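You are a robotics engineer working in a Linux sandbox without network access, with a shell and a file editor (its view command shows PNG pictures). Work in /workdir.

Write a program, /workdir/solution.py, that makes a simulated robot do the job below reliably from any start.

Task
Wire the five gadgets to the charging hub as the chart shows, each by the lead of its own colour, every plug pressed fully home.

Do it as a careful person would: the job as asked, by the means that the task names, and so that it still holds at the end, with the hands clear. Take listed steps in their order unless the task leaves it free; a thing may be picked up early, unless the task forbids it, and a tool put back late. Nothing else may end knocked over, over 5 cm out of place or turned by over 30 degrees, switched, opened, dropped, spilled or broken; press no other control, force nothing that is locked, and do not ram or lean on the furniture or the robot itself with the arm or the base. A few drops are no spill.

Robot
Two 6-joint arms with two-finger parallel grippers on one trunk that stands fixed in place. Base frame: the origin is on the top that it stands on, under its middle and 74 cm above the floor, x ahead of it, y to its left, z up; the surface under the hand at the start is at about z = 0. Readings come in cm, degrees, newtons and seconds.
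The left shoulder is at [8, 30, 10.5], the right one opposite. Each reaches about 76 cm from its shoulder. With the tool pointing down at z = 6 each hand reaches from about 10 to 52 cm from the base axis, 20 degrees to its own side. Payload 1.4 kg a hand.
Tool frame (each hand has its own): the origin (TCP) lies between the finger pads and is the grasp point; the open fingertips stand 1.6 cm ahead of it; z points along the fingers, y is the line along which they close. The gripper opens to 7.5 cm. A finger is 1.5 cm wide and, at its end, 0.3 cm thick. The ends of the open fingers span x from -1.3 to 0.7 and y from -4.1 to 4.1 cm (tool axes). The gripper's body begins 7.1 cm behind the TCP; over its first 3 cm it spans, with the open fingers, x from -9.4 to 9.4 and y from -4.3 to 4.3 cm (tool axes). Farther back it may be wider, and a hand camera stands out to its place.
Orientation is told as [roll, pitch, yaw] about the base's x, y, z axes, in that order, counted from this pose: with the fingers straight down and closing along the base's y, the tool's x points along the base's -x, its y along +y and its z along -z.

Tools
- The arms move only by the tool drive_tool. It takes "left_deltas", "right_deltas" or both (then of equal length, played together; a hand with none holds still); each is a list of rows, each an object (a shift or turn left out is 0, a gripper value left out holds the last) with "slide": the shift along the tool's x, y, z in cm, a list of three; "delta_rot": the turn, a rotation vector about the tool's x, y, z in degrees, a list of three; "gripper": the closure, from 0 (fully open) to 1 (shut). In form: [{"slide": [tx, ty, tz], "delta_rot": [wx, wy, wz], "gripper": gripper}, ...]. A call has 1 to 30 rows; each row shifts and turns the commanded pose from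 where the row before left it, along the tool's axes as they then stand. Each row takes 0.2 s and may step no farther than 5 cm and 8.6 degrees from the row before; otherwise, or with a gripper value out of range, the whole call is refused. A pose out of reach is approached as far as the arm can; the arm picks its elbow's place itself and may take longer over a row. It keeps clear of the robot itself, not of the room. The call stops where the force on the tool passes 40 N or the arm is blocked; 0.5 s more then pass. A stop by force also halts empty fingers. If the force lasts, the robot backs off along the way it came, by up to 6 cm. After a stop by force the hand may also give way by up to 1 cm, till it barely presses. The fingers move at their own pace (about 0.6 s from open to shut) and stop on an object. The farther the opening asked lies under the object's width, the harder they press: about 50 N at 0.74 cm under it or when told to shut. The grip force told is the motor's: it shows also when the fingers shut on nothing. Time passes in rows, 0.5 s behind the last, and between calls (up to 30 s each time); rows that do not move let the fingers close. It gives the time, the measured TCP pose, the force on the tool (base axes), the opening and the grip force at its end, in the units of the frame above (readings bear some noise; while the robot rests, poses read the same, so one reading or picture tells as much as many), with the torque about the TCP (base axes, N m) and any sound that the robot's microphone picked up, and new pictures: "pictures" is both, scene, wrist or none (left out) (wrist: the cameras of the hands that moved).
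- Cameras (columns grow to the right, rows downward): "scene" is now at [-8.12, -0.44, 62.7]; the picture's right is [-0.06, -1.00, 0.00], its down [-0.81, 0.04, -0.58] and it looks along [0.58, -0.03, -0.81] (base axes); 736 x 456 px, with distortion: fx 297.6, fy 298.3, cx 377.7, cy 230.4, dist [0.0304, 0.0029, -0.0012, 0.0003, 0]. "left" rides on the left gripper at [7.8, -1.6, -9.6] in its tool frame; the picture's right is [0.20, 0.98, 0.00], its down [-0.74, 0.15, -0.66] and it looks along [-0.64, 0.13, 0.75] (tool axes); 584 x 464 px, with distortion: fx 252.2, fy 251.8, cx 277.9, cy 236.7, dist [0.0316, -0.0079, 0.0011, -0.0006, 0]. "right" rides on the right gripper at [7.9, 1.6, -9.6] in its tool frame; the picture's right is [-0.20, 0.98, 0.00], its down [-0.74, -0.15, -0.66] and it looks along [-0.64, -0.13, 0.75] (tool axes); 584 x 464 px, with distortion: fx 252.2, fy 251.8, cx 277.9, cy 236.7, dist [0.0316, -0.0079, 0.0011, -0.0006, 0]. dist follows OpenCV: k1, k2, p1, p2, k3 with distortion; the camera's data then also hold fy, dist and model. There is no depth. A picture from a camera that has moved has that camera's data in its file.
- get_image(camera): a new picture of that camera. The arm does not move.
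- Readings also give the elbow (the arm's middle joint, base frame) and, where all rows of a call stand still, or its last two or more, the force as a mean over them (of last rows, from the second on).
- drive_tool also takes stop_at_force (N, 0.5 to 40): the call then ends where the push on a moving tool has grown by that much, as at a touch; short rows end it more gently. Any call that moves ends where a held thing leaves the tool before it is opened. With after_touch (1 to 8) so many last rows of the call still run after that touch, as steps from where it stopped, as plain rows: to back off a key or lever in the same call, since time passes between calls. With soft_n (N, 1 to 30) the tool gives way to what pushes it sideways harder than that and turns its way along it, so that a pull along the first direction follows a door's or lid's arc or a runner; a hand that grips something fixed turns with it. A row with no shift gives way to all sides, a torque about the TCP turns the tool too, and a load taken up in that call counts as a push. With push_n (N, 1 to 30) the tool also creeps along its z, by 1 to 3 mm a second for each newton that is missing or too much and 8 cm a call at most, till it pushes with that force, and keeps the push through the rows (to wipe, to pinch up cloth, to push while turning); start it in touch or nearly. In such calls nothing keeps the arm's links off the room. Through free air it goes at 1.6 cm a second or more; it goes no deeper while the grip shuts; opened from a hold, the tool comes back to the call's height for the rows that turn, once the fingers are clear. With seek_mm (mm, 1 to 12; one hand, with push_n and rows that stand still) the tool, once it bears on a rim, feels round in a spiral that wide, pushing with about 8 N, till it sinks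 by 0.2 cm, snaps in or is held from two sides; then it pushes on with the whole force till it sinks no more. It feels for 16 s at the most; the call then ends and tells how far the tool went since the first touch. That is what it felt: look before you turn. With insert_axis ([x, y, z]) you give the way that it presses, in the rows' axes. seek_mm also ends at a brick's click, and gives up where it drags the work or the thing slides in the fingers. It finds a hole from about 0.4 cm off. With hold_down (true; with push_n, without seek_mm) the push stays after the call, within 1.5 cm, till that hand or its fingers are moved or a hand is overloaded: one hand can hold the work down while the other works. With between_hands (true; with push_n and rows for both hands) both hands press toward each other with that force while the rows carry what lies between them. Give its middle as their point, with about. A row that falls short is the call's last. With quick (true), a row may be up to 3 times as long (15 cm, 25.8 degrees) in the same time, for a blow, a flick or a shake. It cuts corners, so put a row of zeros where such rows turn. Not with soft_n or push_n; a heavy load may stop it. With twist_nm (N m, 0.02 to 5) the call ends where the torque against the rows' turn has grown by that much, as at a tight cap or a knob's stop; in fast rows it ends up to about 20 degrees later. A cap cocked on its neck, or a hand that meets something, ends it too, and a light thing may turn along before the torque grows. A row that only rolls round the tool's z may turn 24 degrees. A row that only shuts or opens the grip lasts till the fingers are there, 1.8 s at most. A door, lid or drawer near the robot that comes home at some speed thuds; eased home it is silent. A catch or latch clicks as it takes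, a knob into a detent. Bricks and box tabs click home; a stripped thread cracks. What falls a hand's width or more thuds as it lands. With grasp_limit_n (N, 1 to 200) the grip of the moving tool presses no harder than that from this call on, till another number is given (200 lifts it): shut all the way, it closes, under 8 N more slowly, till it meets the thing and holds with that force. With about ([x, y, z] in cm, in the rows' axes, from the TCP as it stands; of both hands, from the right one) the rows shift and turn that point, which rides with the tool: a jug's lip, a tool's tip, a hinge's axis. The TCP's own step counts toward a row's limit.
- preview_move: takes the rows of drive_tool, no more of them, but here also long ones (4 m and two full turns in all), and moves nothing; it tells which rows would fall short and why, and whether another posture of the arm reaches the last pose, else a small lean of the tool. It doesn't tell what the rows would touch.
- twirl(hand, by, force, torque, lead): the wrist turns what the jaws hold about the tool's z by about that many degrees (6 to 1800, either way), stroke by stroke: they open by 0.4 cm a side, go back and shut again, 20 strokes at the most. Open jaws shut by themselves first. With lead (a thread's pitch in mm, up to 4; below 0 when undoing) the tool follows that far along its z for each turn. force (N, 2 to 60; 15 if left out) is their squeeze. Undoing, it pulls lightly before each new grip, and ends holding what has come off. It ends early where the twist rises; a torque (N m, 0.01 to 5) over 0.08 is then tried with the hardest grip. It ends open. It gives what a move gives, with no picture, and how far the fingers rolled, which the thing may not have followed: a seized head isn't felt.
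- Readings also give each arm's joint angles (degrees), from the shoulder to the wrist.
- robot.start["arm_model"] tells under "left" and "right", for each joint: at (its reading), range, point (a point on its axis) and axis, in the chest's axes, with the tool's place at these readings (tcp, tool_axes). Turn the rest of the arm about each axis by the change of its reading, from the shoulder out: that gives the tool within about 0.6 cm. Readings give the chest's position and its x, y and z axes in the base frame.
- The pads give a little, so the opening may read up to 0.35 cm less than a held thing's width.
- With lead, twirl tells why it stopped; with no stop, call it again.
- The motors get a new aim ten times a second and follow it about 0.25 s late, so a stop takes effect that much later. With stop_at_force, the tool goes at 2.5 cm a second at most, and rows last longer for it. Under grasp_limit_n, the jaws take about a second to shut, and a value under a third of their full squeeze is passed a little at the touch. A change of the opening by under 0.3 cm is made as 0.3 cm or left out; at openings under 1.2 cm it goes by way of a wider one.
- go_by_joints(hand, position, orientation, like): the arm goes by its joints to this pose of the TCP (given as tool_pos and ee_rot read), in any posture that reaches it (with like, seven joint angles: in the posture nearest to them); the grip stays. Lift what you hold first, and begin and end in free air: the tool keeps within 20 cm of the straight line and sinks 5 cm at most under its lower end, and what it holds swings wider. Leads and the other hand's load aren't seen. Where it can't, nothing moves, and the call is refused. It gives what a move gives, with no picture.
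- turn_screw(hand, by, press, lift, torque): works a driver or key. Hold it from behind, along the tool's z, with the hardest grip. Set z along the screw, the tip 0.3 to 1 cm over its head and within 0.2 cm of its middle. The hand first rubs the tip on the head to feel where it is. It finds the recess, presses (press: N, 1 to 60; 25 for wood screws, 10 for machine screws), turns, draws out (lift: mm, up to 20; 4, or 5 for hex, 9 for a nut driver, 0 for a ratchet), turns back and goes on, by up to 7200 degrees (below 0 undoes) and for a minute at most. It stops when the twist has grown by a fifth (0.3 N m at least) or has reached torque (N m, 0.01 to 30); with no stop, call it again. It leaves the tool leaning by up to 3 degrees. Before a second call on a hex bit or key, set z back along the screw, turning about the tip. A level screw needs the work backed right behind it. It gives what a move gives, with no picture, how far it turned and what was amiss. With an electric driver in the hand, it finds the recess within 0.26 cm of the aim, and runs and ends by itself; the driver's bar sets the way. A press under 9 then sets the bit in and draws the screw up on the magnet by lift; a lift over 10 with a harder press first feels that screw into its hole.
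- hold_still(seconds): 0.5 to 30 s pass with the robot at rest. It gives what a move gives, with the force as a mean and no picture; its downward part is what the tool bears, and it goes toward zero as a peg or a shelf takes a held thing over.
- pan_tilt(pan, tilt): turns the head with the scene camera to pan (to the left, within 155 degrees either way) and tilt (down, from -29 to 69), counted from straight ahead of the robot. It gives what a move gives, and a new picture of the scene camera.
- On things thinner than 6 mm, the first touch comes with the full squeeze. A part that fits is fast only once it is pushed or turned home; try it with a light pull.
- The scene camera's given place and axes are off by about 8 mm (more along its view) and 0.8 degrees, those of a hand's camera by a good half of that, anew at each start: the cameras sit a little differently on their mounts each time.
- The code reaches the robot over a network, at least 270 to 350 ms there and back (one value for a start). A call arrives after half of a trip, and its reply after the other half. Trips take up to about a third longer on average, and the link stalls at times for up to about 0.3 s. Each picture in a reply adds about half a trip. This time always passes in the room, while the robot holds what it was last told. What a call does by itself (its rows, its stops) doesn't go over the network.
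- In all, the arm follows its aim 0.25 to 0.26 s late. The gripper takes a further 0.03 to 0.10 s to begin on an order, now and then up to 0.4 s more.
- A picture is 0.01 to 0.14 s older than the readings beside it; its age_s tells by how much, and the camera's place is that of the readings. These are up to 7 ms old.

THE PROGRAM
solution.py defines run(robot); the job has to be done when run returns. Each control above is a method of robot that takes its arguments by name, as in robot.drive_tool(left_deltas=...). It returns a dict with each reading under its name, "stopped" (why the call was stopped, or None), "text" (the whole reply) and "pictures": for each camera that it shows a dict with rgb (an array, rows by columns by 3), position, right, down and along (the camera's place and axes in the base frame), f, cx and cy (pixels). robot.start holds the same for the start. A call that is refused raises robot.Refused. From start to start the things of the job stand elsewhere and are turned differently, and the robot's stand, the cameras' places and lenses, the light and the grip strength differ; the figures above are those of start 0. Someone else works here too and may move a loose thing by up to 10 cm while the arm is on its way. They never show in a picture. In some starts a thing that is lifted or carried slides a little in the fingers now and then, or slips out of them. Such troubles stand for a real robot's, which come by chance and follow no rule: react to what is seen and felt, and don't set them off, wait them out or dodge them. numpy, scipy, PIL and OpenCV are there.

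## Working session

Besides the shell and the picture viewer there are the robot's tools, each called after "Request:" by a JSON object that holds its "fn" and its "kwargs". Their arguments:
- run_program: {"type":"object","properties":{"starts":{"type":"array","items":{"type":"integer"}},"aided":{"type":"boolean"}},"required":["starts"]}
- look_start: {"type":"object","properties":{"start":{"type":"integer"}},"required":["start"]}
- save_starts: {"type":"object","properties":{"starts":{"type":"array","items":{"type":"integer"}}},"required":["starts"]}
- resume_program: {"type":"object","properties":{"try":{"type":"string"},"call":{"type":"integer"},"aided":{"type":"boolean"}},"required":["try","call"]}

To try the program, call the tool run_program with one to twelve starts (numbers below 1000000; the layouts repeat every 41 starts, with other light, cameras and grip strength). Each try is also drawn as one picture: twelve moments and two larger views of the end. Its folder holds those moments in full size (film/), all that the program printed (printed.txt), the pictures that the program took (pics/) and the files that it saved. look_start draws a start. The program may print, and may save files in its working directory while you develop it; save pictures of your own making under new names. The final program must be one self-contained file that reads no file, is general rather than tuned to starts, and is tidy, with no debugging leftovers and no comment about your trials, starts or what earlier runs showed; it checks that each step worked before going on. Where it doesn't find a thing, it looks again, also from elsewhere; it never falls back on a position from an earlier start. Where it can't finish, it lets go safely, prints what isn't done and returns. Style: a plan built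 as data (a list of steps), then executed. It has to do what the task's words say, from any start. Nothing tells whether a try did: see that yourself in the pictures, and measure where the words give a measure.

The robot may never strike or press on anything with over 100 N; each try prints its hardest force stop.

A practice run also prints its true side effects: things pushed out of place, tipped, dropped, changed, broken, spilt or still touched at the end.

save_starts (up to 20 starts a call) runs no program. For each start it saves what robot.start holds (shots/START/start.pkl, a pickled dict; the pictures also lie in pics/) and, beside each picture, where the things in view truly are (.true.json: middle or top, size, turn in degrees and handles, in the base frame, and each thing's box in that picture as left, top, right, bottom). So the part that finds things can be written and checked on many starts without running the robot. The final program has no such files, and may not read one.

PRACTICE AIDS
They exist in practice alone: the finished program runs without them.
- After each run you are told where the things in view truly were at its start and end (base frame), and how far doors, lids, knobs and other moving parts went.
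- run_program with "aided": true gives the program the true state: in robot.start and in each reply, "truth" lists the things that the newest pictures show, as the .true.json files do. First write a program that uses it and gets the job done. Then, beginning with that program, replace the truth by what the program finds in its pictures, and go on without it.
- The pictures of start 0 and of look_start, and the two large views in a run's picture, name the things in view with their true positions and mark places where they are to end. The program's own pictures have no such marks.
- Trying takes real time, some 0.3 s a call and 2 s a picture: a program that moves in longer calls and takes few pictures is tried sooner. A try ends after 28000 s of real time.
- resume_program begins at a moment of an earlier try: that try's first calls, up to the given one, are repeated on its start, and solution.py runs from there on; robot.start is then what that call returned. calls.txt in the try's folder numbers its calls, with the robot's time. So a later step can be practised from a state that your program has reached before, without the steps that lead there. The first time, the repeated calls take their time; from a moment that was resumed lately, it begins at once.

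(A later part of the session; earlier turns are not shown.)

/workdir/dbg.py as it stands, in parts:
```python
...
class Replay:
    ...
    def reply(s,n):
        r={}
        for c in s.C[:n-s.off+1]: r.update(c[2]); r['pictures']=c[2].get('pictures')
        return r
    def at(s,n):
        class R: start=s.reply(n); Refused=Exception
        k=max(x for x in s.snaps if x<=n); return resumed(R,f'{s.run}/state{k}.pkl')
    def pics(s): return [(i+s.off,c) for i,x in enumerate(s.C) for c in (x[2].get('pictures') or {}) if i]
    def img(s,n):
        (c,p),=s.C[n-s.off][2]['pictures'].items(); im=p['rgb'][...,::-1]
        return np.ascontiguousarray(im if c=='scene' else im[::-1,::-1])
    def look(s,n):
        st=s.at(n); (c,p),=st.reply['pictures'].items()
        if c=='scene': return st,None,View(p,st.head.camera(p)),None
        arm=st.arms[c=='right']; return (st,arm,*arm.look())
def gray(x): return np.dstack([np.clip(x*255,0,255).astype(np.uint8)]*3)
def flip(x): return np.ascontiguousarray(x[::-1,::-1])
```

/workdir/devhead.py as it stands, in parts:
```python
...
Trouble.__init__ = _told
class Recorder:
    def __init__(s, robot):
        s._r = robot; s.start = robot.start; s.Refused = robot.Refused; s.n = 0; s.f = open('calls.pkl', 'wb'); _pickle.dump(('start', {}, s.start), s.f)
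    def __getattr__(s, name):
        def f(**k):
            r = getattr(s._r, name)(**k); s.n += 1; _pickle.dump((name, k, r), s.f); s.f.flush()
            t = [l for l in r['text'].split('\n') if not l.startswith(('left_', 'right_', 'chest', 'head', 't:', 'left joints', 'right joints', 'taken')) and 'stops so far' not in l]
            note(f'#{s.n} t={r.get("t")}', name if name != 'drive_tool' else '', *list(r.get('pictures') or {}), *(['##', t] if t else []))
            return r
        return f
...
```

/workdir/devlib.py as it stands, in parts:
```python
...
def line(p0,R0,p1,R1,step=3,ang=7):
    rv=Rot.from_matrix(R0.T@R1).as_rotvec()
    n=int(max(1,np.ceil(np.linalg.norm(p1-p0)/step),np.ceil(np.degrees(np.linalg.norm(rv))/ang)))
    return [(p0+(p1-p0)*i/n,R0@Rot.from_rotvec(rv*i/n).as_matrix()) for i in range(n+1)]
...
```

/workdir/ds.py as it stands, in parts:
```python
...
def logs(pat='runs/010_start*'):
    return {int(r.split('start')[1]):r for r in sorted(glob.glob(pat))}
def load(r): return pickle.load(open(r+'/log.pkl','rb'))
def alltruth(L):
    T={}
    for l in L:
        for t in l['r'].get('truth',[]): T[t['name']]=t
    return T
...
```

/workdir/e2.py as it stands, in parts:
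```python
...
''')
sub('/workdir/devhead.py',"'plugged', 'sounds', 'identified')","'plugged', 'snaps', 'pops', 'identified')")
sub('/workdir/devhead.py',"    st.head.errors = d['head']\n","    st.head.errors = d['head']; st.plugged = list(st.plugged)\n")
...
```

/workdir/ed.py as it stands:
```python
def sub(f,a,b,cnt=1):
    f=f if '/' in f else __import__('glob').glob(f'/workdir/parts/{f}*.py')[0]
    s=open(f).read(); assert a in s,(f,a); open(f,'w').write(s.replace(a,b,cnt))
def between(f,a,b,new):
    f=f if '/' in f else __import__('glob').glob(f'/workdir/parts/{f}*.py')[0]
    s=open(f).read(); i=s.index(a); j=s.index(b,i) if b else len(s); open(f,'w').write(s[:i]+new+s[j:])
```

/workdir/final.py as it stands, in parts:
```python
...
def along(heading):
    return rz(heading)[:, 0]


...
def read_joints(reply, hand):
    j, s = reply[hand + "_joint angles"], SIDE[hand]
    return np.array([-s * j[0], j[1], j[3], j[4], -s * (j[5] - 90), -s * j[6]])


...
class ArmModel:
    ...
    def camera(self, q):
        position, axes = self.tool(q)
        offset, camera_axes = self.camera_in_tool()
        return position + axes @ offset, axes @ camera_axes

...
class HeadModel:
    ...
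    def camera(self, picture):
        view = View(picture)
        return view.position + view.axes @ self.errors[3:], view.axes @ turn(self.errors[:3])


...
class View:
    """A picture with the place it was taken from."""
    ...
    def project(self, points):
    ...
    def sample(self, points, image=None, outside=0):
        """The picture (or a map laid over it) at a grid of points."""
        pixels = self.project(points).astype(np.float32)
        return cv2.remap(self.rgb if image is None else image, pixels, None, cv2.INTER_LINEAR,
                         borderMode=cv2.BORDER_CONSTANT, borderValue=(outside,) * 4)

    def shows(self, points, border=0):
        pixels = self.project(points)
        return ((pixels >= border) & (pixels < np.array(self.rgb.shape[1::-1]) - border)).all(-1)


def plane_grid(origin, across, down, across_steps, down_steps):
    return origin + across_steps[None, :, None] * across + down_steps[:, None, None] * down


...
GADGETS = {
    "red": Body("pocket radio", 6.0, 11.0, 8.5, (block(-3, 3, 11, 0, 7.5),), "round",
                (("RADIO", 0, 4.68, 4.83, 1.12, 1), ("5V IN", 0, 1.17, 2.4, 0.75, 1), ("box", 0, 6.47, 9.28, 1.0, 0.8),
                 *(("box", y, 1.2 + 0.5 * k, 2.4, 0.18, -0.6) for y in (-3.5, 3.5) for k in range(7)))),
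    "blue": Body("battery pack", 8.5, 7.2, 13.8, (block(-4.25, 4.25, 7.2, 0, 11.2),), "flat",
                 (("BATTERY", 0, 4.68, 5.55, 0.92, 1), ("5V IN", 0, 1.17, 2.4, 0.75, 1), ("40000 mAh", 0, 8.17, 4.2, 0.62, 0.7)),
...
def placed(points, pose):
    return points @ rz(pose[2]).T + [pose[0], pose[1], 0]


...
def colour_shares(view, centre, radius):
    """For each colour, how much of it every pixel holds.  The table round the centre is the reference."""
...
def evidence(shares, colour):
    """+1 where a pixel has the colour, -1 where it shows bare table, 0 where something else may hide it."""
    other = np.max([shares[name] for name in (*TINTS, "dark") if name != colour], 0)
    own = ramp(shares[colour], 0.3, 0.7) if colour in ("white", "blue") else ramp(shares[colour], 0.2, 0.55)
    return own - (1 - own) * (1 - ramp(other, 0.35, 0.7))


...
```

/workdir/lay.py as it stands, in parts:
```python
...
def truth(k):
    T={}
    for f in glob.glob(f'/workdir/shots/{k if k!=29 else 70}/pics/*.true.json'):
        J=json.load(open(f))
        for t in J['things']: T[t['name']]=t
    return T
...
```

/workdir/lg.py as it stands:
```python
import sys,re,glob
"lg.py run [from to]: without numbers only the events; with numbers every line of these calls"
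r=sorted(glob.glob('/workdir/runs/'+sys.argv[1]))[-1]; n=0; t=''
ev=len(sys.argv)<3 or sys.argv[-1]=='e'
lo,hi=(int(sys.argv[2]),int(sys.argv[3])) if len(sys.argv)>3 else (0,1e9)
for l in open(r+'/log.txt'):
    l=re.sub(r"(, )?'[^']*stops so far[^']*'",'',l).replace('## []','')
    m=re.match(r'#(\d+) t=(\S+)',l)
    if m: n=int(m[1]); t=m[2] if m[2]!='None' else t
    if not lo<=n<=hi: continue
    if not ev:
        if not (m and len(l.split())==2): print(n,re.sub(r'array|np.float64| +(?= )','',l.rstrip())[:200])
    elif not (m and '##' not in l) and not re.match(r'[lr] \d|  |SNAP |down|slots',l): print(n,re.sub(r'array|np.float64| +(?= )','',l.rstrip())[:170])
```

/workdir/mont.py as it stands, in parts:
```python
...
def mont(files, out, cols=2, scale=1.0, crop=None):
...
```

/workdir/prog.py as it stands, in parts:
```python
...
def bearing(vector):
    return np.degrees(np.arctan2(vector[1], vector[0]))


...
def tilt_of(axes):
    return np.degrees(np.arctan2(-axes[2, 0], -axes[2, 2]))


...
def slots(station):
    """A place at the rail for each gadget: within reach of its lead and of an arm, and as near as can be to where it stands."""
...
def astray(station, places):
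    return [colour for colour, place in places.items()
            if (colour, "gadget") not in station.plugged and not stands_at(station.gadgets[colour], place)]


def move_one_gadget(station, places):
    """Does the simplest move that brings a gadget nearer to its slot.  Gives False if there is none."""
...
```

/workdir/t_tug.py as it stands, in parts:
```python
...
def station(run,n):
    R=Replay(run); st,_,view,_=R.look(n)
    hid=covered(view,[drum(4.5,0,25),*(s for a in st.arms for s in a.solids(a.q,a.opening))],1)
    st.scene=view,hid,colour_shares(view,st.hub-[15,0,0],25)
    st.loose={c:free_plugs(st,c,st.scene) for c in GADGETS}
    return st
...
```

```bash
cd /workdir
python3 - <<'EOF'
from ed import *
sub('/workdir/devhead.py',"class Recorder:",'''_print = print
def print(*a, **k):
    if not str(a[0]).startswith('Could not'): _print(*a, **k)
class Recorder:''')
EOF
for s in 84 86 87 89 90 92 93 96 98 99; do echo "== $s"; python3 lg.py 020_start$s 30 140 e | grep -E "PUSH|CARRY|check_gadget|TROUBLE|pushed|weight|##" | head -14 | cut -c1-170; done
```

```text
== 84
45 PUSH red [ 43.64 37.52 -11.56] [48.26 37.52 0. ] left
47 check_gadget red [0.71 0.09] 0.43
50 pushed [ 0.56 -0.1 0.69] 8.79666497881939
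51 PUSH yellow [ 46.18 -18.78 -3.52] [ 47.16 -18.78 0. ] right
56 check_gadget yellow [0.46 0.02] 0.67
59 pushed [ 0.35 -0.09 0.26] 7.9216169702975625
60 CARRY white [36.11 3.53 22.07] [47.01 -6.21 0. ] left [-0. 0.63 8.9 ] [ 0. -0.67 -0.74] 21
65 check_gadget white [ 1.19 -3.05] 0.28
65 TROUBLE the wifi router is no longer where it was
71 CARRY white [36.1 3.54 22.2 ] [47.01 -6.21 0. ] left [-0. 0.63 8.9 ] [ 0. -0.67 -0.74] 21
73 check_gadget white [ 1.05 -2.73] 0.27
73 TROUBLE the wifi router is no longer where it was
80 CARRY white [36.12 3.53 21.92] [47.01 -6.21 0. ] left [-0. 0.63 8.9 ] [ 0. -0.67 -0.74] 21
82 check_gadget white [ 1.15 -2.85] 0.27
== 86
46 #46 t=112.7 ## ["right hand out of reach, approached as far as the arm can: row 12 (row 12: the arm can't take that pose from this posture; short by 3.8 cm and 0.0 deg
50 PUSH red [41.3 30.83 3.44] [48.31 30.83 0. ] left
52 check_gadget red [0.73 0.04] 0.48
55 pushed [0.22 0.06 0.2 ] 7.3396787603940075
56 PUSH yellow [ 46.43 -24.31 0.7 ] [ 47.21 -24.31 0. ] right
61 check_gadget yellow [ 0.49 -0.07] 0.65
64 pushed [ 0.35 -0.05 0.31] 8.955881175364
65 PUSH green [ 46.41 -36.22 0.57] [ 46.91 -35.95 0. ] right
66 check_gadget green [ 0.78 -0.19] 0.67
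69 pushed [ 0.39 -0.08 0.27] 8.30156297607338
70 CARRY white [ 44.05 -10.11 8.58] [ 44.06 -11.15 0. ] left [-0. 0.63 8.9 ] [ 0. -0.67 -0.74] 5
73 #73 t=198.6 ## ["right hand out of reach, approached as far as the arm can: row 12 (row 12: the arm can't take that pose from this posture; short by 4.3 cm and 0.0 deg
77 check_gadget white [ 0.4 -1.84] -0.03
77 TROUBLE the wifi router is no longer where it was
== 87
43 PUSH red [42.96 73.29 17.8 ] [48.21 73. 0. ] left
45 check_gadget red [1.72 0.66] 0.48
48 pushed [ 0.72 -0.44 0.27] 8.801249236904706
49 PUSH yellow [44.18 17.6 -8.15] [47.11 17.6 0. ] left
50 check_gadget yellow [ 0.14 -0.08] 0.69
53 pushed [ 0.46 -0.17 0.31] 7.8817964190880705
54 CARRY green [ 43.72 3.37 -17.95] [45.81 4.27 0. ] left [-1. 0. 7.4] [ 0.91 0. -0.42] 8
55 check_gadget green [ 0.37 -0.23] 0.65
61 weight 3.367506118030541 [-0.4 0.29 0.41]
62 weight 4.873555283086398 [-0.15 0.23 1.07]
63 weight 4.980461913395997 [ 0.08 -0.12 2.06]
67 PUSH green [45.81 4.27 0. ] [46.81 4.27 0. ] left
68 check_gadget green [0.57 0.05] 0.66
71 pushed [ 0.49 -0.02 0.09] 8.663153882327046
== 89
45 PUSH white [ 47.44 -12.91 -3.16] [ 47.95 -12.91 0. ] right
47 check_gadget white [ 0.93 -0.05] 0.87
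50 pushed [ 0.48 -0.32 0.09] 7.666301471729241
51 PUSH yellow [ 44.12 -23.94 1.32] [ 47.1 -23.94 0. ] right
52 check_gadget yellow [ 0.32 -0.07] 0.65
55 pushed [ 0.37 -0.08 0.19] 7.878673466408768
56 CARRY red [42.79 24.5 12.16] [37.2 29.69 0. ] left [0. 0. 6.4] [ 0. 0. -1.] 10
61 check_gadget red [-0.16 0.42] 0.43
67 weight 4.906454422510885 [-0.39 -0.13 1.3 ]
68 weight 6.367394054648439 [-0.08 0.01 1.62]
69 weight 6.4625227018762015 [ 0.16 -0.06 2.02]
73 PUSH red [37.2 29.69 0. ] [48.2 29.69 0. ] left
74 check_gadget red [0.57 0.15] 0.43
77 pushed [ 0.47 -0.07 0.13] 8.368914641533351
== 90
44 PUSH blue [43.58 19.8 17.79] [46.5 19.8 0. ] left
46 check_gadget blue [-0.39 -0.18] 0.8
49 pushed [ 1. -0.14 0.77] 7.428869065606793
50 PUSH yellow [ 44.14 -23.41 -5.37] [ 46.65 -23.41 0. ] right
55 check_gadget yellow [-0.03 -0.21] 0.63
58 pushed [0.77 0.04 0.59] 8.061702761724971
59 PUSH green [ 42.34 -35.03 5.86] [ 46.35 -35.03 0. ] right
60 check_gadget green [ 0.82 -0.29] 0.62
63 pushed [0.76 0. 0.54] 8.237883431669614
64 CARRY white [ 42.48 -10.46 -5.63] [ 43.5 -11.21 0. ] left [-0. 0.63 8.9 ] [ 0. -0.67 -0.74] 4
69 check_gadget white [0.98 0.19] -0.0
69 TROUBLE the wifi router is no longer where it was
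75 CARRY white [ 42.48 -10.46 -5.66] [ 43.5 -11.21 0. ] left [-0. 0.63 8.9 ] [ 0. -0.67 -0.74] 4
77 check_gadget white [0.53 0.31] 0.01
== 92
42 #42 t=110.3 ## ["right hand out of reach, approached as far as the arm can: row 12 (row 12: the arm can't take that pose from this posture; short by 3.7 cm and 0.0 deg
46 PUSH red [ 41.43 32.63 -11.72] [48.25 32.63 0. ] left
48 check_gadget red [0.79 0.21] 0.47
51 pushed [0.4 0.11 0.45] 8.491301510318937
52 PUSH yellow [ 42.88 -23.33 9.48] [ 47.15 -23.33 0. ] right
57 check_gadget yellow [ 0.68 -0.21] 0.66
60 pushed [0.56 0.22 0.37] 8.557545543244213
61 PUSH green [ 47.03 -35.72 -2.55] [ 46.85 -35.72 0. ] right
62 check_gadget green [ 0.74 -0.1 ] 0.65
65 pushed [0.56 0.07 0.39] 7.9802346904870065
66 CARRY white [42.39 -9.77 -8.42] [ 44. -11.18 0. ] left [-0. 0.63 8.9 ] [ 0. -0.67 -0.74] 5
71 check_gadget white [ 2.13 -1.98] -0.21
71 TROUBLE the wifi router is no longer where it was
77 CARRY white [42.4 -9.77 -8.46] [ 44. -11.18 0. ] left [-0. 0.63 8.9 ] [ 0. -0.67 -0.74] 5
== 93
44 PUSH blue [43.24 40.22 17.15] [47.02 40.22 0. ] left
46 check_gadget blue [0.64 0.07] 0.79
49 pushed [ 0.05 -0.29 0.2 ] 9.365024418247335
50 PUSH red [43.17 54.47 3.83] [48.27 54.47 0. ] left
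51 check_gadget red [0.81 0.26] 0.48
54 pushed [ 0.6 -0. 0.21] 8.677359116232596
55 PUSH yellow [41.47 -2.73 -6.02] [47.17 -2.73 0. ] right
60 check_gadget yellow [0.19 0.1 ] 0.65
63 pushed [0.47 0.03 0.47] 7.436091167217514
64 CARRY green [ 44.96 -16.84 -18.72] [ 45.87 -15.86 0. ] left [-1. 0. 7.4] [ 0.91 0. -0.42] 9
69 check_gadget green [ 0.72 -0.48] 0.64
75 weight 2.823799912577343 [-0.27 0.29 0.85]
76 weight 4.113437079197417 [-0.23 0.25 0.95]
77 weight 5.482731480906024 [-0.14 0.28 1.13]
== 96
45 PUSH yellow [ 46.95 -32.41 7.95] [ 47.19 -32.41 0. ] right
47 check_gadget yellow [ 0.4 -0.22] 0.68
50 pushed [ 0.44 -0.1 0.35] 8.444357110000254
51 PUSH green [ 45.97 -46.02 -1.13] [ 46.89 -45.88 0. ] right
52 check_gadget green [ 0.73 -0.28] 0.66
55 pushed [0.43 0.11 0.22] 8.87018456806718
56 CARRY red [44.29 12.18 27.15] [37.29 19.72 0. ] left [-0. 0.22 6.4 ] [ 0. -0.26 -0.97] 13
61 check_gadget red [ 0.13 -0.37] 0.68
67 weight 3.0703893318647864 [-0.1 0.22 1.3 ]
68 weight 5.494726485599215 [-0.03 -0.04 1.36]
69 weight 5.86145321419063 [0.11 0.13 1.91]
73 PUSH red [37.29 19.72 0. ] [48.29 19.72 0. ] left
74 check_gadget red [0.31 0.01] 0.43
77 pushed [0.36 0.25 0.45] 8.652051342674959
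== 98
42 #42 t=104.7 ## ["right hand out of reach, approached as far as the arm can: row 12 (row 12: the arm can't take that pose from this posture; short by 4.1 cm and 0.0 deg
46 PUSH blue [41.19 10.05 14.49] [46.99 10.05 0. ] left
47 #47 t=140.3 ## ["left hand out of reach, approached as far as the arm can: row 11 (row 11: the arm can't take that pose from this posture; short by 1.1 cm and 0.0 degr
49 check_gadget blue [-0.19 0.13] 0.87
52 pushed [-2.12 0.46 0.52] 14.86387618704658
53 PUSH red [46.57 24.47 4.73] [48.24 24.47 0. ] left
54 check_gadget red [0.42 0.21] 0.5
57 pushed [ 0.12 0.21 -0.15] 9.289530455056454
58 PUSH white [ 45.57 -22.69 -12.98] [ 47.99 -22.69 0. ] right
63 check_gadget white [ 0.41 -0.02] 0.79
66 pushed [0.64 0.07 0.57] 8.821799704234264
67 PUSH yellow [ 43.45 -33.81 -9.92] [ 47.14 -33.81 0. ] right
68 check_gadget yellow [ 0.41 -0.03] 0.66
71 pushed [ 0.59 -0.03 0.39] 8.170021990019588
== 99
42 PUSH red [44.25 23.44 -5.41] [48.33 23.44 0. ] left
44 check_gadget red [0.62 0.05] 0.49
47 pushed [ 0.38 -0.05 0.19] 9.160234876081493
48 PUSH yellow [ 46.16 -32.38 -4.57] [ 47.23 -32.38 0. ] right
53 check_gadget yellow [ 0.73 -0.1 ] 0.61
56 #56 t=166.0 ## ['stopped in row 4 (right hand): the force on the tool passed its limit at 40 N (the readings are from after the stop); the commanded pose is now the me
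56 TROUBLE the right arm stopped: stopped in row 4 (right hand): the force on the tool passed its limit at 40 N (the readings are from after the stop); the commanded pose
62 CARRY green [ 45.79 -44.86 -23.29] [ 45.93 -44.86 0. ] right [-0.97 -0.26 7.4 ] [ 0.88 0.23 -0.42] 10
64 check_gadget green [0.09 0.1 ] 0.71
70 weight 2.9170651298012342 [-0.57 0.2 0.53]
71 weight 4.636015984966358 [-0.56 0.16 0.64]
72 weight 5.176174615292085 [ 0.06 -0.08 1.89]
76 PUSH green [ 45.93 -44.86 0. ] [ 46.93 -44.86 0. ] right
77 check_gadget green [0.63 0.13] 0.64
```

```bash
cd /workdir && cat > t_chk.py <<'EOF'
from dbg import *
ims=[]
for s,n,c in ((84,65,'white'),(86,77,'white'),(90,69,'white'),(92,71,'white')):
    R=Replay(f'020_start{s}'); st,arm,view,hid=R.look(n)
    pose=st.gadgets[c]; im=view.rgb[...,::-1].copy()
    for so in GADGETS[c].solids: cv2.polylines(im,[cv2.convexHull(view.project(placed(so,pose)).astype(np.int32))],True,(255,0,255),1)
    ev=evidence(colour_shares(view,pose,20),c)*~hid
    ims+=[flip(im),flip(gray(ev/2+.5))]
mont(ims,'v/a.png',4,0.7)
EOF
python3 t_chk.py
```

```text
(no output)
```

View /workdir/v/a.png

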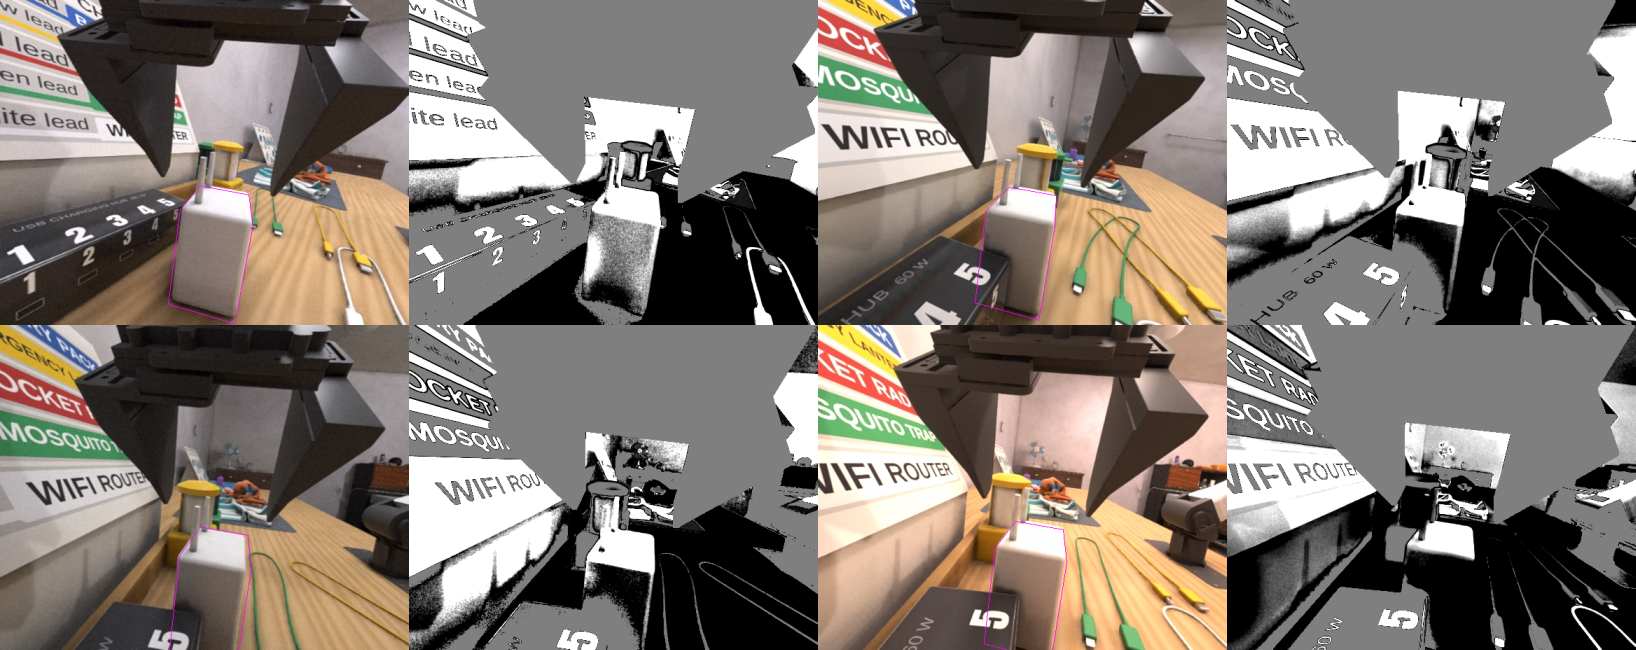

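```bash
cd /workdir && python3 lg.py 020_start98 44 100 e | cut -c1-150 | grep -v "^.. #"; python3 lg.py 020_start99 53 100 e | cut -c1-150| grep -v "^.. #"; python3 lg.py 020_start99 54 57 | cut -c1-150; cat > hv.py <<'EOF'
"hv.py out-cols scale run:call ... : crops of pictures; call may be 'sN' = Nth head picture at/after call N"
from dbg import *
import sys
ims=[];C={}
for a in sys.argv[3:]:
    r,n=a.split(':'); r=r if '_' in r else f'0*_start{r}'; R=C.get(r) or C.setdefault(r,Replay(r))
    if n[0]=='s': n=next((i for i,c in R.pics() if c=='scene' and i>=int(n[1:])),[i for i,c in R.pics() if c=='scene'][-1]); im=cv2.resize(R.img(n)[100:380,130:630],None,fx=1.6,fy=1.6,interpolation=cv2.INTER_CUBIC)
    else: n=next(i for i,c in R.pics() if i>=int(n)); im=R.img(n).copy()
    cv2.putText(im,f"{a.split(':')[0]}:{n}",(5,20),0,.7,(0,0,255),2); ims.append(im)
mont(ims,'v/a.png',int(sys.argv[1]),float(sys.argv[2]))
EOF
python3 hv.py 3 0.75 98:s44 98:49 98:s72 99:s40 99:53 99:s80
```

```text
44 calibrated [1335 1350 1236 1552 1241 1089 671 1227 232 446 669 1235 1648 719 986 1273 1675 802 1350 685 264 1259 972] [ 0.01 0.16 0.39 -0.43 -0.33 
44 hub [47.34 -5.47 0. ] [-0.38 -0.24 0. ] 0.8013828
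44 STEP find the gadgets and the leads
45 STEP stand the gadgets against the rail
46 PUSH blue [41.19 10.05 14.49] [46.99 10.05 0. ] left
49 check_gadget blue [-0.19 0.13] 0.87
52 pushed [-2.12 0.46 0.52] 14.86387618704658
53 PUSH red [46.57 24.47 4.73] [48.24 24.47 0. ] left
54 check_gadget red [0.42 0.21] 0.5
57 pushed [ 0.12 0.21 -0.15] 9.289530455056454
58 PUSH white [ 45.57 -22.69 -12.98] [ 47.99 -22.69 0. ] right
63 check_gadget white [ 0.41 -0.02] 0.79
66 pushed [0.64 0.07 0.57] 8.821799704234264
67 PUSH yellow [ 43.45 -33.81 -9.92] [ 47.14 -33.81 0. ] right
68 check_gadget yellow [ 0.41 -0.03] 0.66
71 pushed [ 0.59 -0.03 0.39] 8.170021990019588
72 PUSH green [ 42.43 -45.22 -0.2 ] [ 46.84 -45.22 0. ] right
73 check_gadget green [ 0.84 -0.11] 0.64
76 pushed [ 0.66 -0.04 0.64] 8.602162696062061
81 PUSH blue [44.29 9.44 -0.73] [46.99 9.83 0. ] left
83 check_gadget blue [-0.27 0.04] 0.88
86 pushed [-2.25 1.21 -0.14] 14.453434294107234
91 PUSH blue [ 45.31 10.23 -15.33] [46.99 10.23 0. ] left
94 check_gadget blue [0.21 0.02] 0.87
97 pushed [-0.31 0.6 0.24] 9.700094322696005
53 check_gadget yellow [ 0.73 -0.1 ] 0.61
56 TROUBLE the right arm stopped: stopped in row 4 (right hand): the force on the tool passed its limit at 40 N (the readings are from after the stop)
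58 STEP stand the gadgets against the rail
62 CARRY green [ 45.79 -44.86 -23.29] [ 45.93 -44.86 0. ] right [-0.97 -0.26 7.4 ] [ 0.88 0.23 -0.42] 10
64 check_gadget green [0.09 0.1 ] 0.71
70 weight 2.9170651298012342 [-0.57 0.2 0.53]
71 weight 4.636015984966358 [-0.56 0.16 0.64]
72 weight 5.176174615292085 [ 0.06 -0.08 1.89]
76 PUSH green [ 45.93 -44.86 0. ] [ 46.93 -44.86 0. ] right
77 check_gadget green [0.63 0.13] 0.64
80 pushed [ 0.41 -0.19 0.25] 9.037555551146047
81 CARRY blue [41.36 9.57 25.23] [43.08 9.87 0. ] left [-0. 0.63 13.3 ] [ 0. -0.67 -0.74] 11
86 check_gadget blue [-1.55 3.01] 1.23
86 TROUBLE the battery pack is no longer where it was
88 STEP plug the green lead into the mosquito trap
92 crowding 0.14
92 RELAY green gadget [ 36.63 -16.29 122.16] [ 35.43 -25.29 15. ] right [-1.4 0. 1.6] [ 0. 0. -1.]
94 close look [ 36.63 -16.29 122.16] [([-0.0, 0.18, -6.96], 1.0, 1.45), ([-4.01, -1.62, -12.39], 1.0, 1.9)]
99 width 1.33 1.4
54 r 2 [ 37.58 -32.52 2.89] [ 0.2 0.6 0.5 -0.6 0.3 0.4] [ 1.9 -1.3 0.4] 5.59
55 r 8 [ 41.39 -32.58 2.96] [ 0.5 1. -1.1 -1. 0.3 0.5] [-6.5 -1.2 1.1] 5.59
56 #56 t=166.0 ## ['stopped in row 4 (right hand): the force on the tool passed its limit at 40 N (the readings are from after the stop); the commande
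56 r 4 [ 41.82 -32.48 3.24] [ 0.5 0.3 -3.1 -10.5 -1.1 0.3] [-0.6 -1.6 -1.3] 5.59
56  raise the right arm stopped: stopped in row 4 (right hand): the force on the tool passed its limit at 40 N (the readings are from after the stop);
56 TROUBLE the right arm stopped: stopped in row 4 (right hand): the force on the tool passed its limit at 40 N (the readings are from after the stop)
57 r 1 [ 41.82 -32.48 3.24] [0. 0. 0. 0. 0. 0.] [-0.7 -0.1 -0.9] 7.21
```

View /workdir/v/a.png

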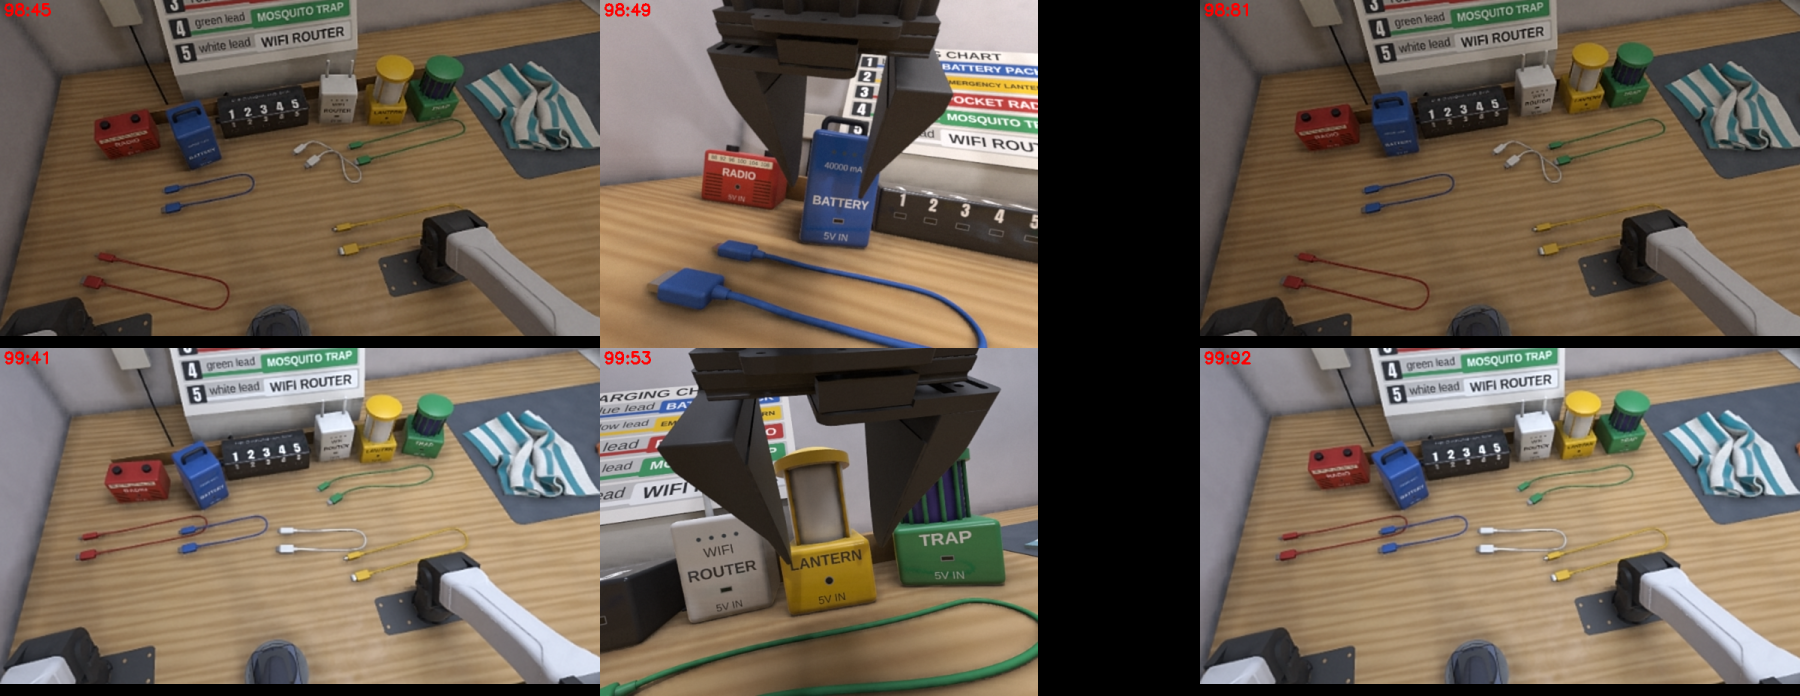

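```bash
cd /workdir && cat > t_tab.py <<'EOF'
from dbg import *
ims=[]
for s in (84,89,96):
    R=Replay(f'020_start{s}'); n0=[x for x in R.snaps if x>38][0]; st=R.at(n0)
    best={}
    for n,c in R.pics():
        if n>=n0 or c=='scene' or n<10: continue
        r=R.reply(n); arm=st.arms[c=='right']; v=View(r['pictures'][c],arm.model.camera(read_joints(r,c)))
        for side in (1,-1):
            p=st.hub+[0,side*11,0]
            if v.shows(p,30) and (v.position[1]-p[1])*side>1: best.setdefault(side,[]).append((np.linalg.norm(v.position-p),v))
    for side in best:
        v=min(best[side],key=lambda x:x[0])[1]
        g=plane_grid(st.hub+[0,side*11,0.3],along(-90),along(180),np.arange(-6,6,.03),np.arange(-6,6,.03))
        im=np.clip(v.sample(g)[...,::-1]*1.6,0,255).astype(np.uint8)
        for k in range(-5,6): cv2.line(im,(200+int(k/.03),0),(200+int(k/.03),12),(0,0,255)); cv2.line(im,(0,200+int(k/.03)),(12,200+int(k/.03)),(0,0,255))
        cv2.line(im,(200,0),(200,400),(255,0,255)); cv2.putText(im,f'{s} {side}',(20,40),0,.7,(0,0,255),2)
        ims.append(im)
mont(ims,'v/a.png',3,1)
EOF
python3 t_tab.py
```

```text
(no output)
```

View /workdir/v/a.png

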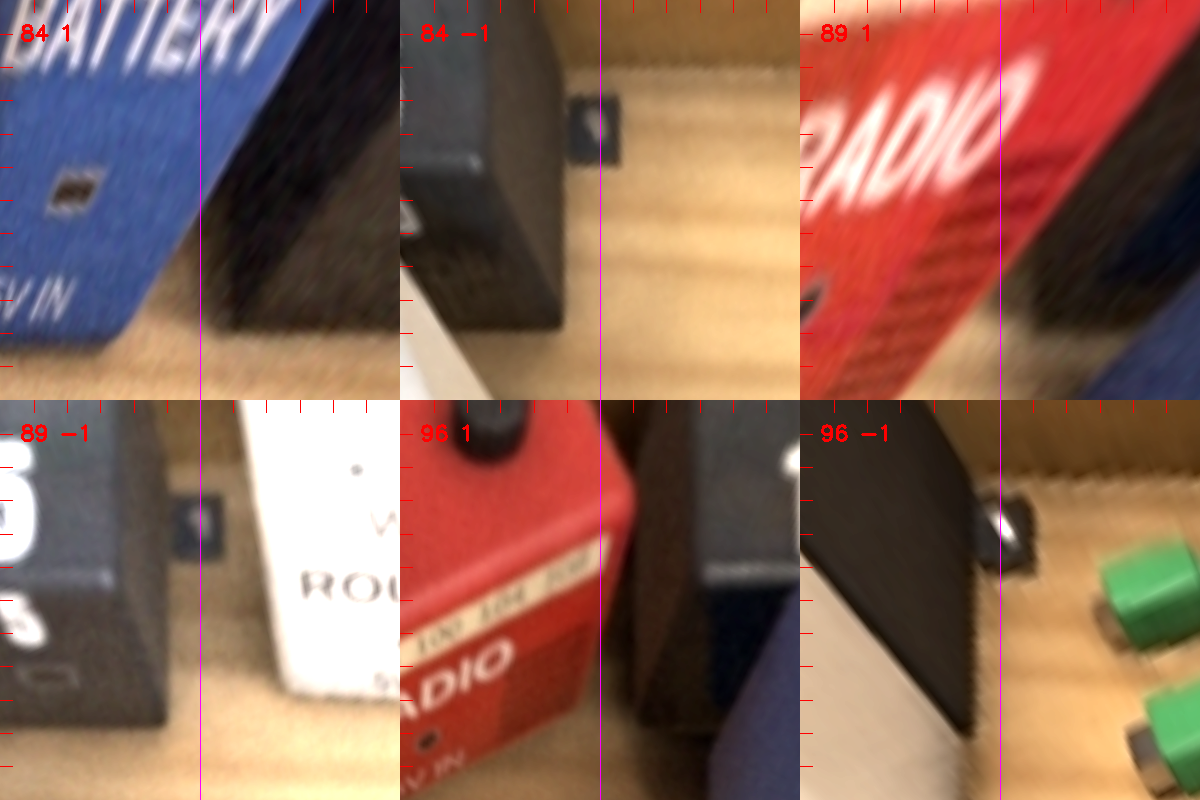

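```bash
cd /workdir && cat > t_g.py <<'EOF'
from prog import *; from lay import truth; from ds import *; import pickle
H=pickle.load(open('hubs.pkl','rb'))
L=logs()
for k in range(41):
    T=truth(k)
    if k+41 in L: T={**alltruth(load(L[k+41])),**T}
    hy=H[k][1] if H[k] is not None else np.nan
    s=f'{k:2d} {hy:5.1f} '
    for c in ('blue','red','white','yellow','green'):
        t=T.get(GADGETS[c].name)
        s+=f" {c[0]}:"+(f"{t['centre'][0]:3.0f},{t['centre'][1]-hy:4.0f},{t['yaw']+90:4.0f}" if t else ' '*13)
    print(s)
EOF
python3 t_g.py
```

```text
 0   6.3  b:              r: 45,  26,  -4 w:              y: 46, -29,   5 g:             
 1  41.3  b:              r:              w: 48, -14,  -1 y:              g:             
 2  10.5  b: 47,  16,   0 r: 44,  27, -12 w:              y: 46, -29,  -4 g:             
 3   4.0  b:              r:              w:              y: 47, -27,   2 g:             
 4   4.1  b:              r: 41,  27,   4 w:              y:              g:             
 5   nan  b:              r:              w: 37, nan,   6 y: 44, nan,  -8 g:             
 6  10.2  b: 42,  14,  -5 r:              w:              y:              g:             
 7   3.6  b:              r: 43,  21,  12 w:              y:              g:             
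 8   3.1  b:              r: 46,  30,  22 w:              y:              g:             
 9   6.5  b:              r:              w:              y: 46, -30,  -4 g:             
10   4.2  b:              r: 41,  28, -12 w:              y:              g:             
11  25.5  b: 43,  15,  17 r:              w:              y:              g: 45, -42, -18
12   nan  b:              r:              w: 42, nan,  13 y:              g:             
13   nan  b:              r:              w: 38, nan,  33 y:              g:             
14  -4.7  b:              r:              w:              y: 47, -28,   8 g:             
15   4.5  b:              r: 41,  22,   5 w:              y:              g:             
16  -6.2  b:              r:              w: 46, -17, -13 y:              g:             
17  -6.2  b:              r: 44,  30,  -6 w:              y:              g:             
18   0.4  b:              r: 45,  29,   8 w:              y:              g:             
19  -0.3  b:              r: 46,  22,  16 w:              y:              g:             
20   4.4  b:              r: 46,  29,   4 w:              y:              g:             
21  -4.7  b:              r:              w: 48, -17,   0 y:              g:             
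22  24.9  b: 46,  17,  12 r:              w:              y:              g:             
23   4.8  b:              r: 44,  27,  11 w:              y: 46, -27,   3 g: 47, -39,   2
24  -5.7  b:              r:              w: 43, -14,  -1 y:              g:             
25   6.1  b:              r: 42,  25, -14 w:              y:              g:             
26  13.9  b: 42,  15,  30 r:              w:              y: 45, -28,   1 g: 45, -38,  -1
27   3.1  b:              r: 44,  31,  -9 w:              y:              g:             
28   nan  b:              r:              w: 44, nan,  11 y:              g:             
29  23.9  b:              r:              w:              y:              g:             
30   5.3  b:              r:              w:              y: 46, -29,  -6 g:             
31   5.5  b: 46,  16,  10 r: 43,  29,  10 w:              y: 47, -27,  -1 g:             
32   5.9  b: 47,  16,  -1 r: 47,  27,  -4 w:              y: 46, -31,  -7 g:             
33  15.2  b: 43,  14, -10 r: 46,  27, -15 w:              y:              g: 41, -40, -13
34   5.4  b: 41,  16,  24 r:              w:              y:              g:             
35  -5.2  b:              r:              w: 43, -15,  -8 y:              g:             
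36   4.5  b: 43,  16, -11 r: 43,  29,  20 w:              y:              g:             
37  25.9  b: 46,  15,   7 r:              w:              y:              g:             
38  43.4  b:              r:              w: 43, -15,  -2 y:              g:             
39  -0.5  b:              r: 43,  29,  13 w:              y:              g:             
40   5.4  b:              r: 43,  27, -26 w:              y:              g:             
```

```bash
cd /workdir && cat > t_plan.py <<'EOF'
from dbg import *
import prog,sys,time
prog.note=lambda *a:None
def gad(run,n=None):
    R=Replay(run); n0=n or [x for x in R.snaps if x>38][1]; return R.at(n0)
def simulate(st,verbose=True):
    places=slots(st); out=[]
    def push(station,colour,slot,arm,start): out.append(f'P:{colour[0]}{arm.hand[0]}'); station.gadgets[colour]=slot
    def carry(station,colour,goal,arm,hold,path): out.append(f'C:{colour[0]}{arm.hand[0]}{goal[:2].round().astype(int).tolist()}t{tilt_of(hold[1]):.0f}h{bearing(-hold[1][:,0]):.0f}'); station.gadgets[colour]=goal
    prog.push_gadget=push; prog.carry_gadget=carry
    for _ in range(14):
        if not move_one_gadget(st,places): break
    left=astray(st,places)
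    return out,{c:(st.gadgets[c].round(1).tolist(),places[c].round(1).tolist()) for c in left}
if __name__=='__main__':
  for s in (84,86,87,89,90,92,93,96,98,99):
    st=gad(f'020_start{s}'); t=time.time()
    print(s,st.hub.round(1),{c[0]:(p-[0,st.hub[1],0]).round().astype(int).tolist() for c,p in st.gadgets.items()})
    print('   ',*simulate(st),round(time.time()-t,1))
EOF
python3 t_plan.py; python3 hv.py 3 0.75 83:s5 84:s44 87:s42 89:s44 93:s43 96:s44
```

```text
84 [47.4  9.5  0. ] {'r': [44, 28, -11], 'b': [47, 17, 0], 'w': [36, -6, 22], 'y': [46, -28, -4], 'g': [58, -37, -3]}
    ['P:rl', 'P:yr', 'C:wl[47, -6]t42h-90', 'P:wr', 'C:gr[46, -28]t65h30', 'P:gr'] {} 0.3
86 [47.4  4.6  0. ] {'r': [41, 26, 4], 'b': [43, 14, -7], 'w': [44, -15, 8], 'y': [46, -29, 1], 'g': [46, -41, 1]}
    ['P:rl', 'P:yr', 'P:gr', 'C:wl[44, -11]t42h-90', 'P:wr'] {'blue': ([43.2, 18.7, -6.6], [47.1, 19.9, 0.0])} 0.1
87 [47.3 44.8  0. ] {'r': [43, 29, 18], 'b': [47, 16, -1], 'w': [37, -6, 6], 'y': [44, -27, -8], 'g': [44, -41, -18]}
    ['P:rl', 'P:yl', 'C:gl[46, 4]t65h-0', 'P:gl'] {'white': ([37.0, 38.4, 6.1], [48.0, 29.1, 0.0])} 0.1
89 [47.3  4.6  0. ] {'r': [43, 20, 12], 'b': [37, 5, -4], 'w': [47, -17, -3], 'y': [44, -29, 1], 'g': [46, -39, -1]}
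    ['P:wr', 'P:yr', 'C:rl[37, 30]t-0h90', 'P:rl', 'C:br[32, 20]t42h90'] {'blue': ([32.0, 19.9, 0.0], [47.0, 19.9, 0.0])} 0.1
90 [46.8  4.5  0. ] {'r': [46, 28, 22], 'b': [44, 15, 18], 'w': [42, -15, -6], 'y': [44, -28, -6], 'g': [42, -40, 6]}
    ['P:bl', 'P:yr', 'P:gr', 'C:wl[43, -11]t42h-90', 'P:wr'] {'red': ([45.7, 33.0, 22.0], [47.7, 33.0, 0.0])} 0.1
92 [47.3  4.5  0. ] {'r': [41, 28, -12], 'b': [43, 15, 36], 'w': [42, -14, -8], 'y': [43, -28, 9], 'g': [47, -40, -2]}
    ['P:rl', 'P:yr', 'C:wl[44, -11]t42h-90', 'P:wr'] {'blue': ([43.5, 19.3, 36.3], [47.0, 19.8, 0.0])} 0.1
93 [47.4 24.6  0. ] {'r': [43, 30, 4], 'b': [43, 16, 17], 'w': [48, -17, 0], 'y': [41, -27, -6], 'g': [45, -41, -19]}
    ['P:bl', 'P:rl', 'P:yr', 'C:gl[46, -16]t65h-0', 'P:gr'] {} 0.0
96 [47.4 -5.4  0. ] {'r': [44, 18, 27], 'b': [39, 4, -1], 'w': [40, -6, 1], 'y': [47, -27, 8], 'g': [46, -41, -1]}
    ['P:yr', 'P:gr', 'C:rl[37, 20]t15h-90', 'P:rl', 'C:bl[36, 10]t42h-90', 'P:bl', 'C:wl[33, -21]t42h-90', 'P:wr'] {} 0.1
98 [47.3 -5.5  0. ] {'r': [47, 30, 5], 'b': [41, 15, 14], 'w': [46, -17, -13], 'y': [43, -28, -10], 'g': [42, -40, -1]}
    ['P:bl', 'P:rl', 'P:wr', 'P:yr', 'P:gr'] {} 0.0
99 [47.4 -5.4  0. ] {'r': [44, 29, -6], 'b': [41, 15, 25], 'w': [48, -17, 0], 'y': [46, -27, -4], 'g': [46, -39, -24]}
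    ['P:rl', 'P:yr', 'C:gr[46, -45]t65h15', 'P:gr', 'C:bl[43, 10]t42h-90', 'P:bl'] {} 0.1
```

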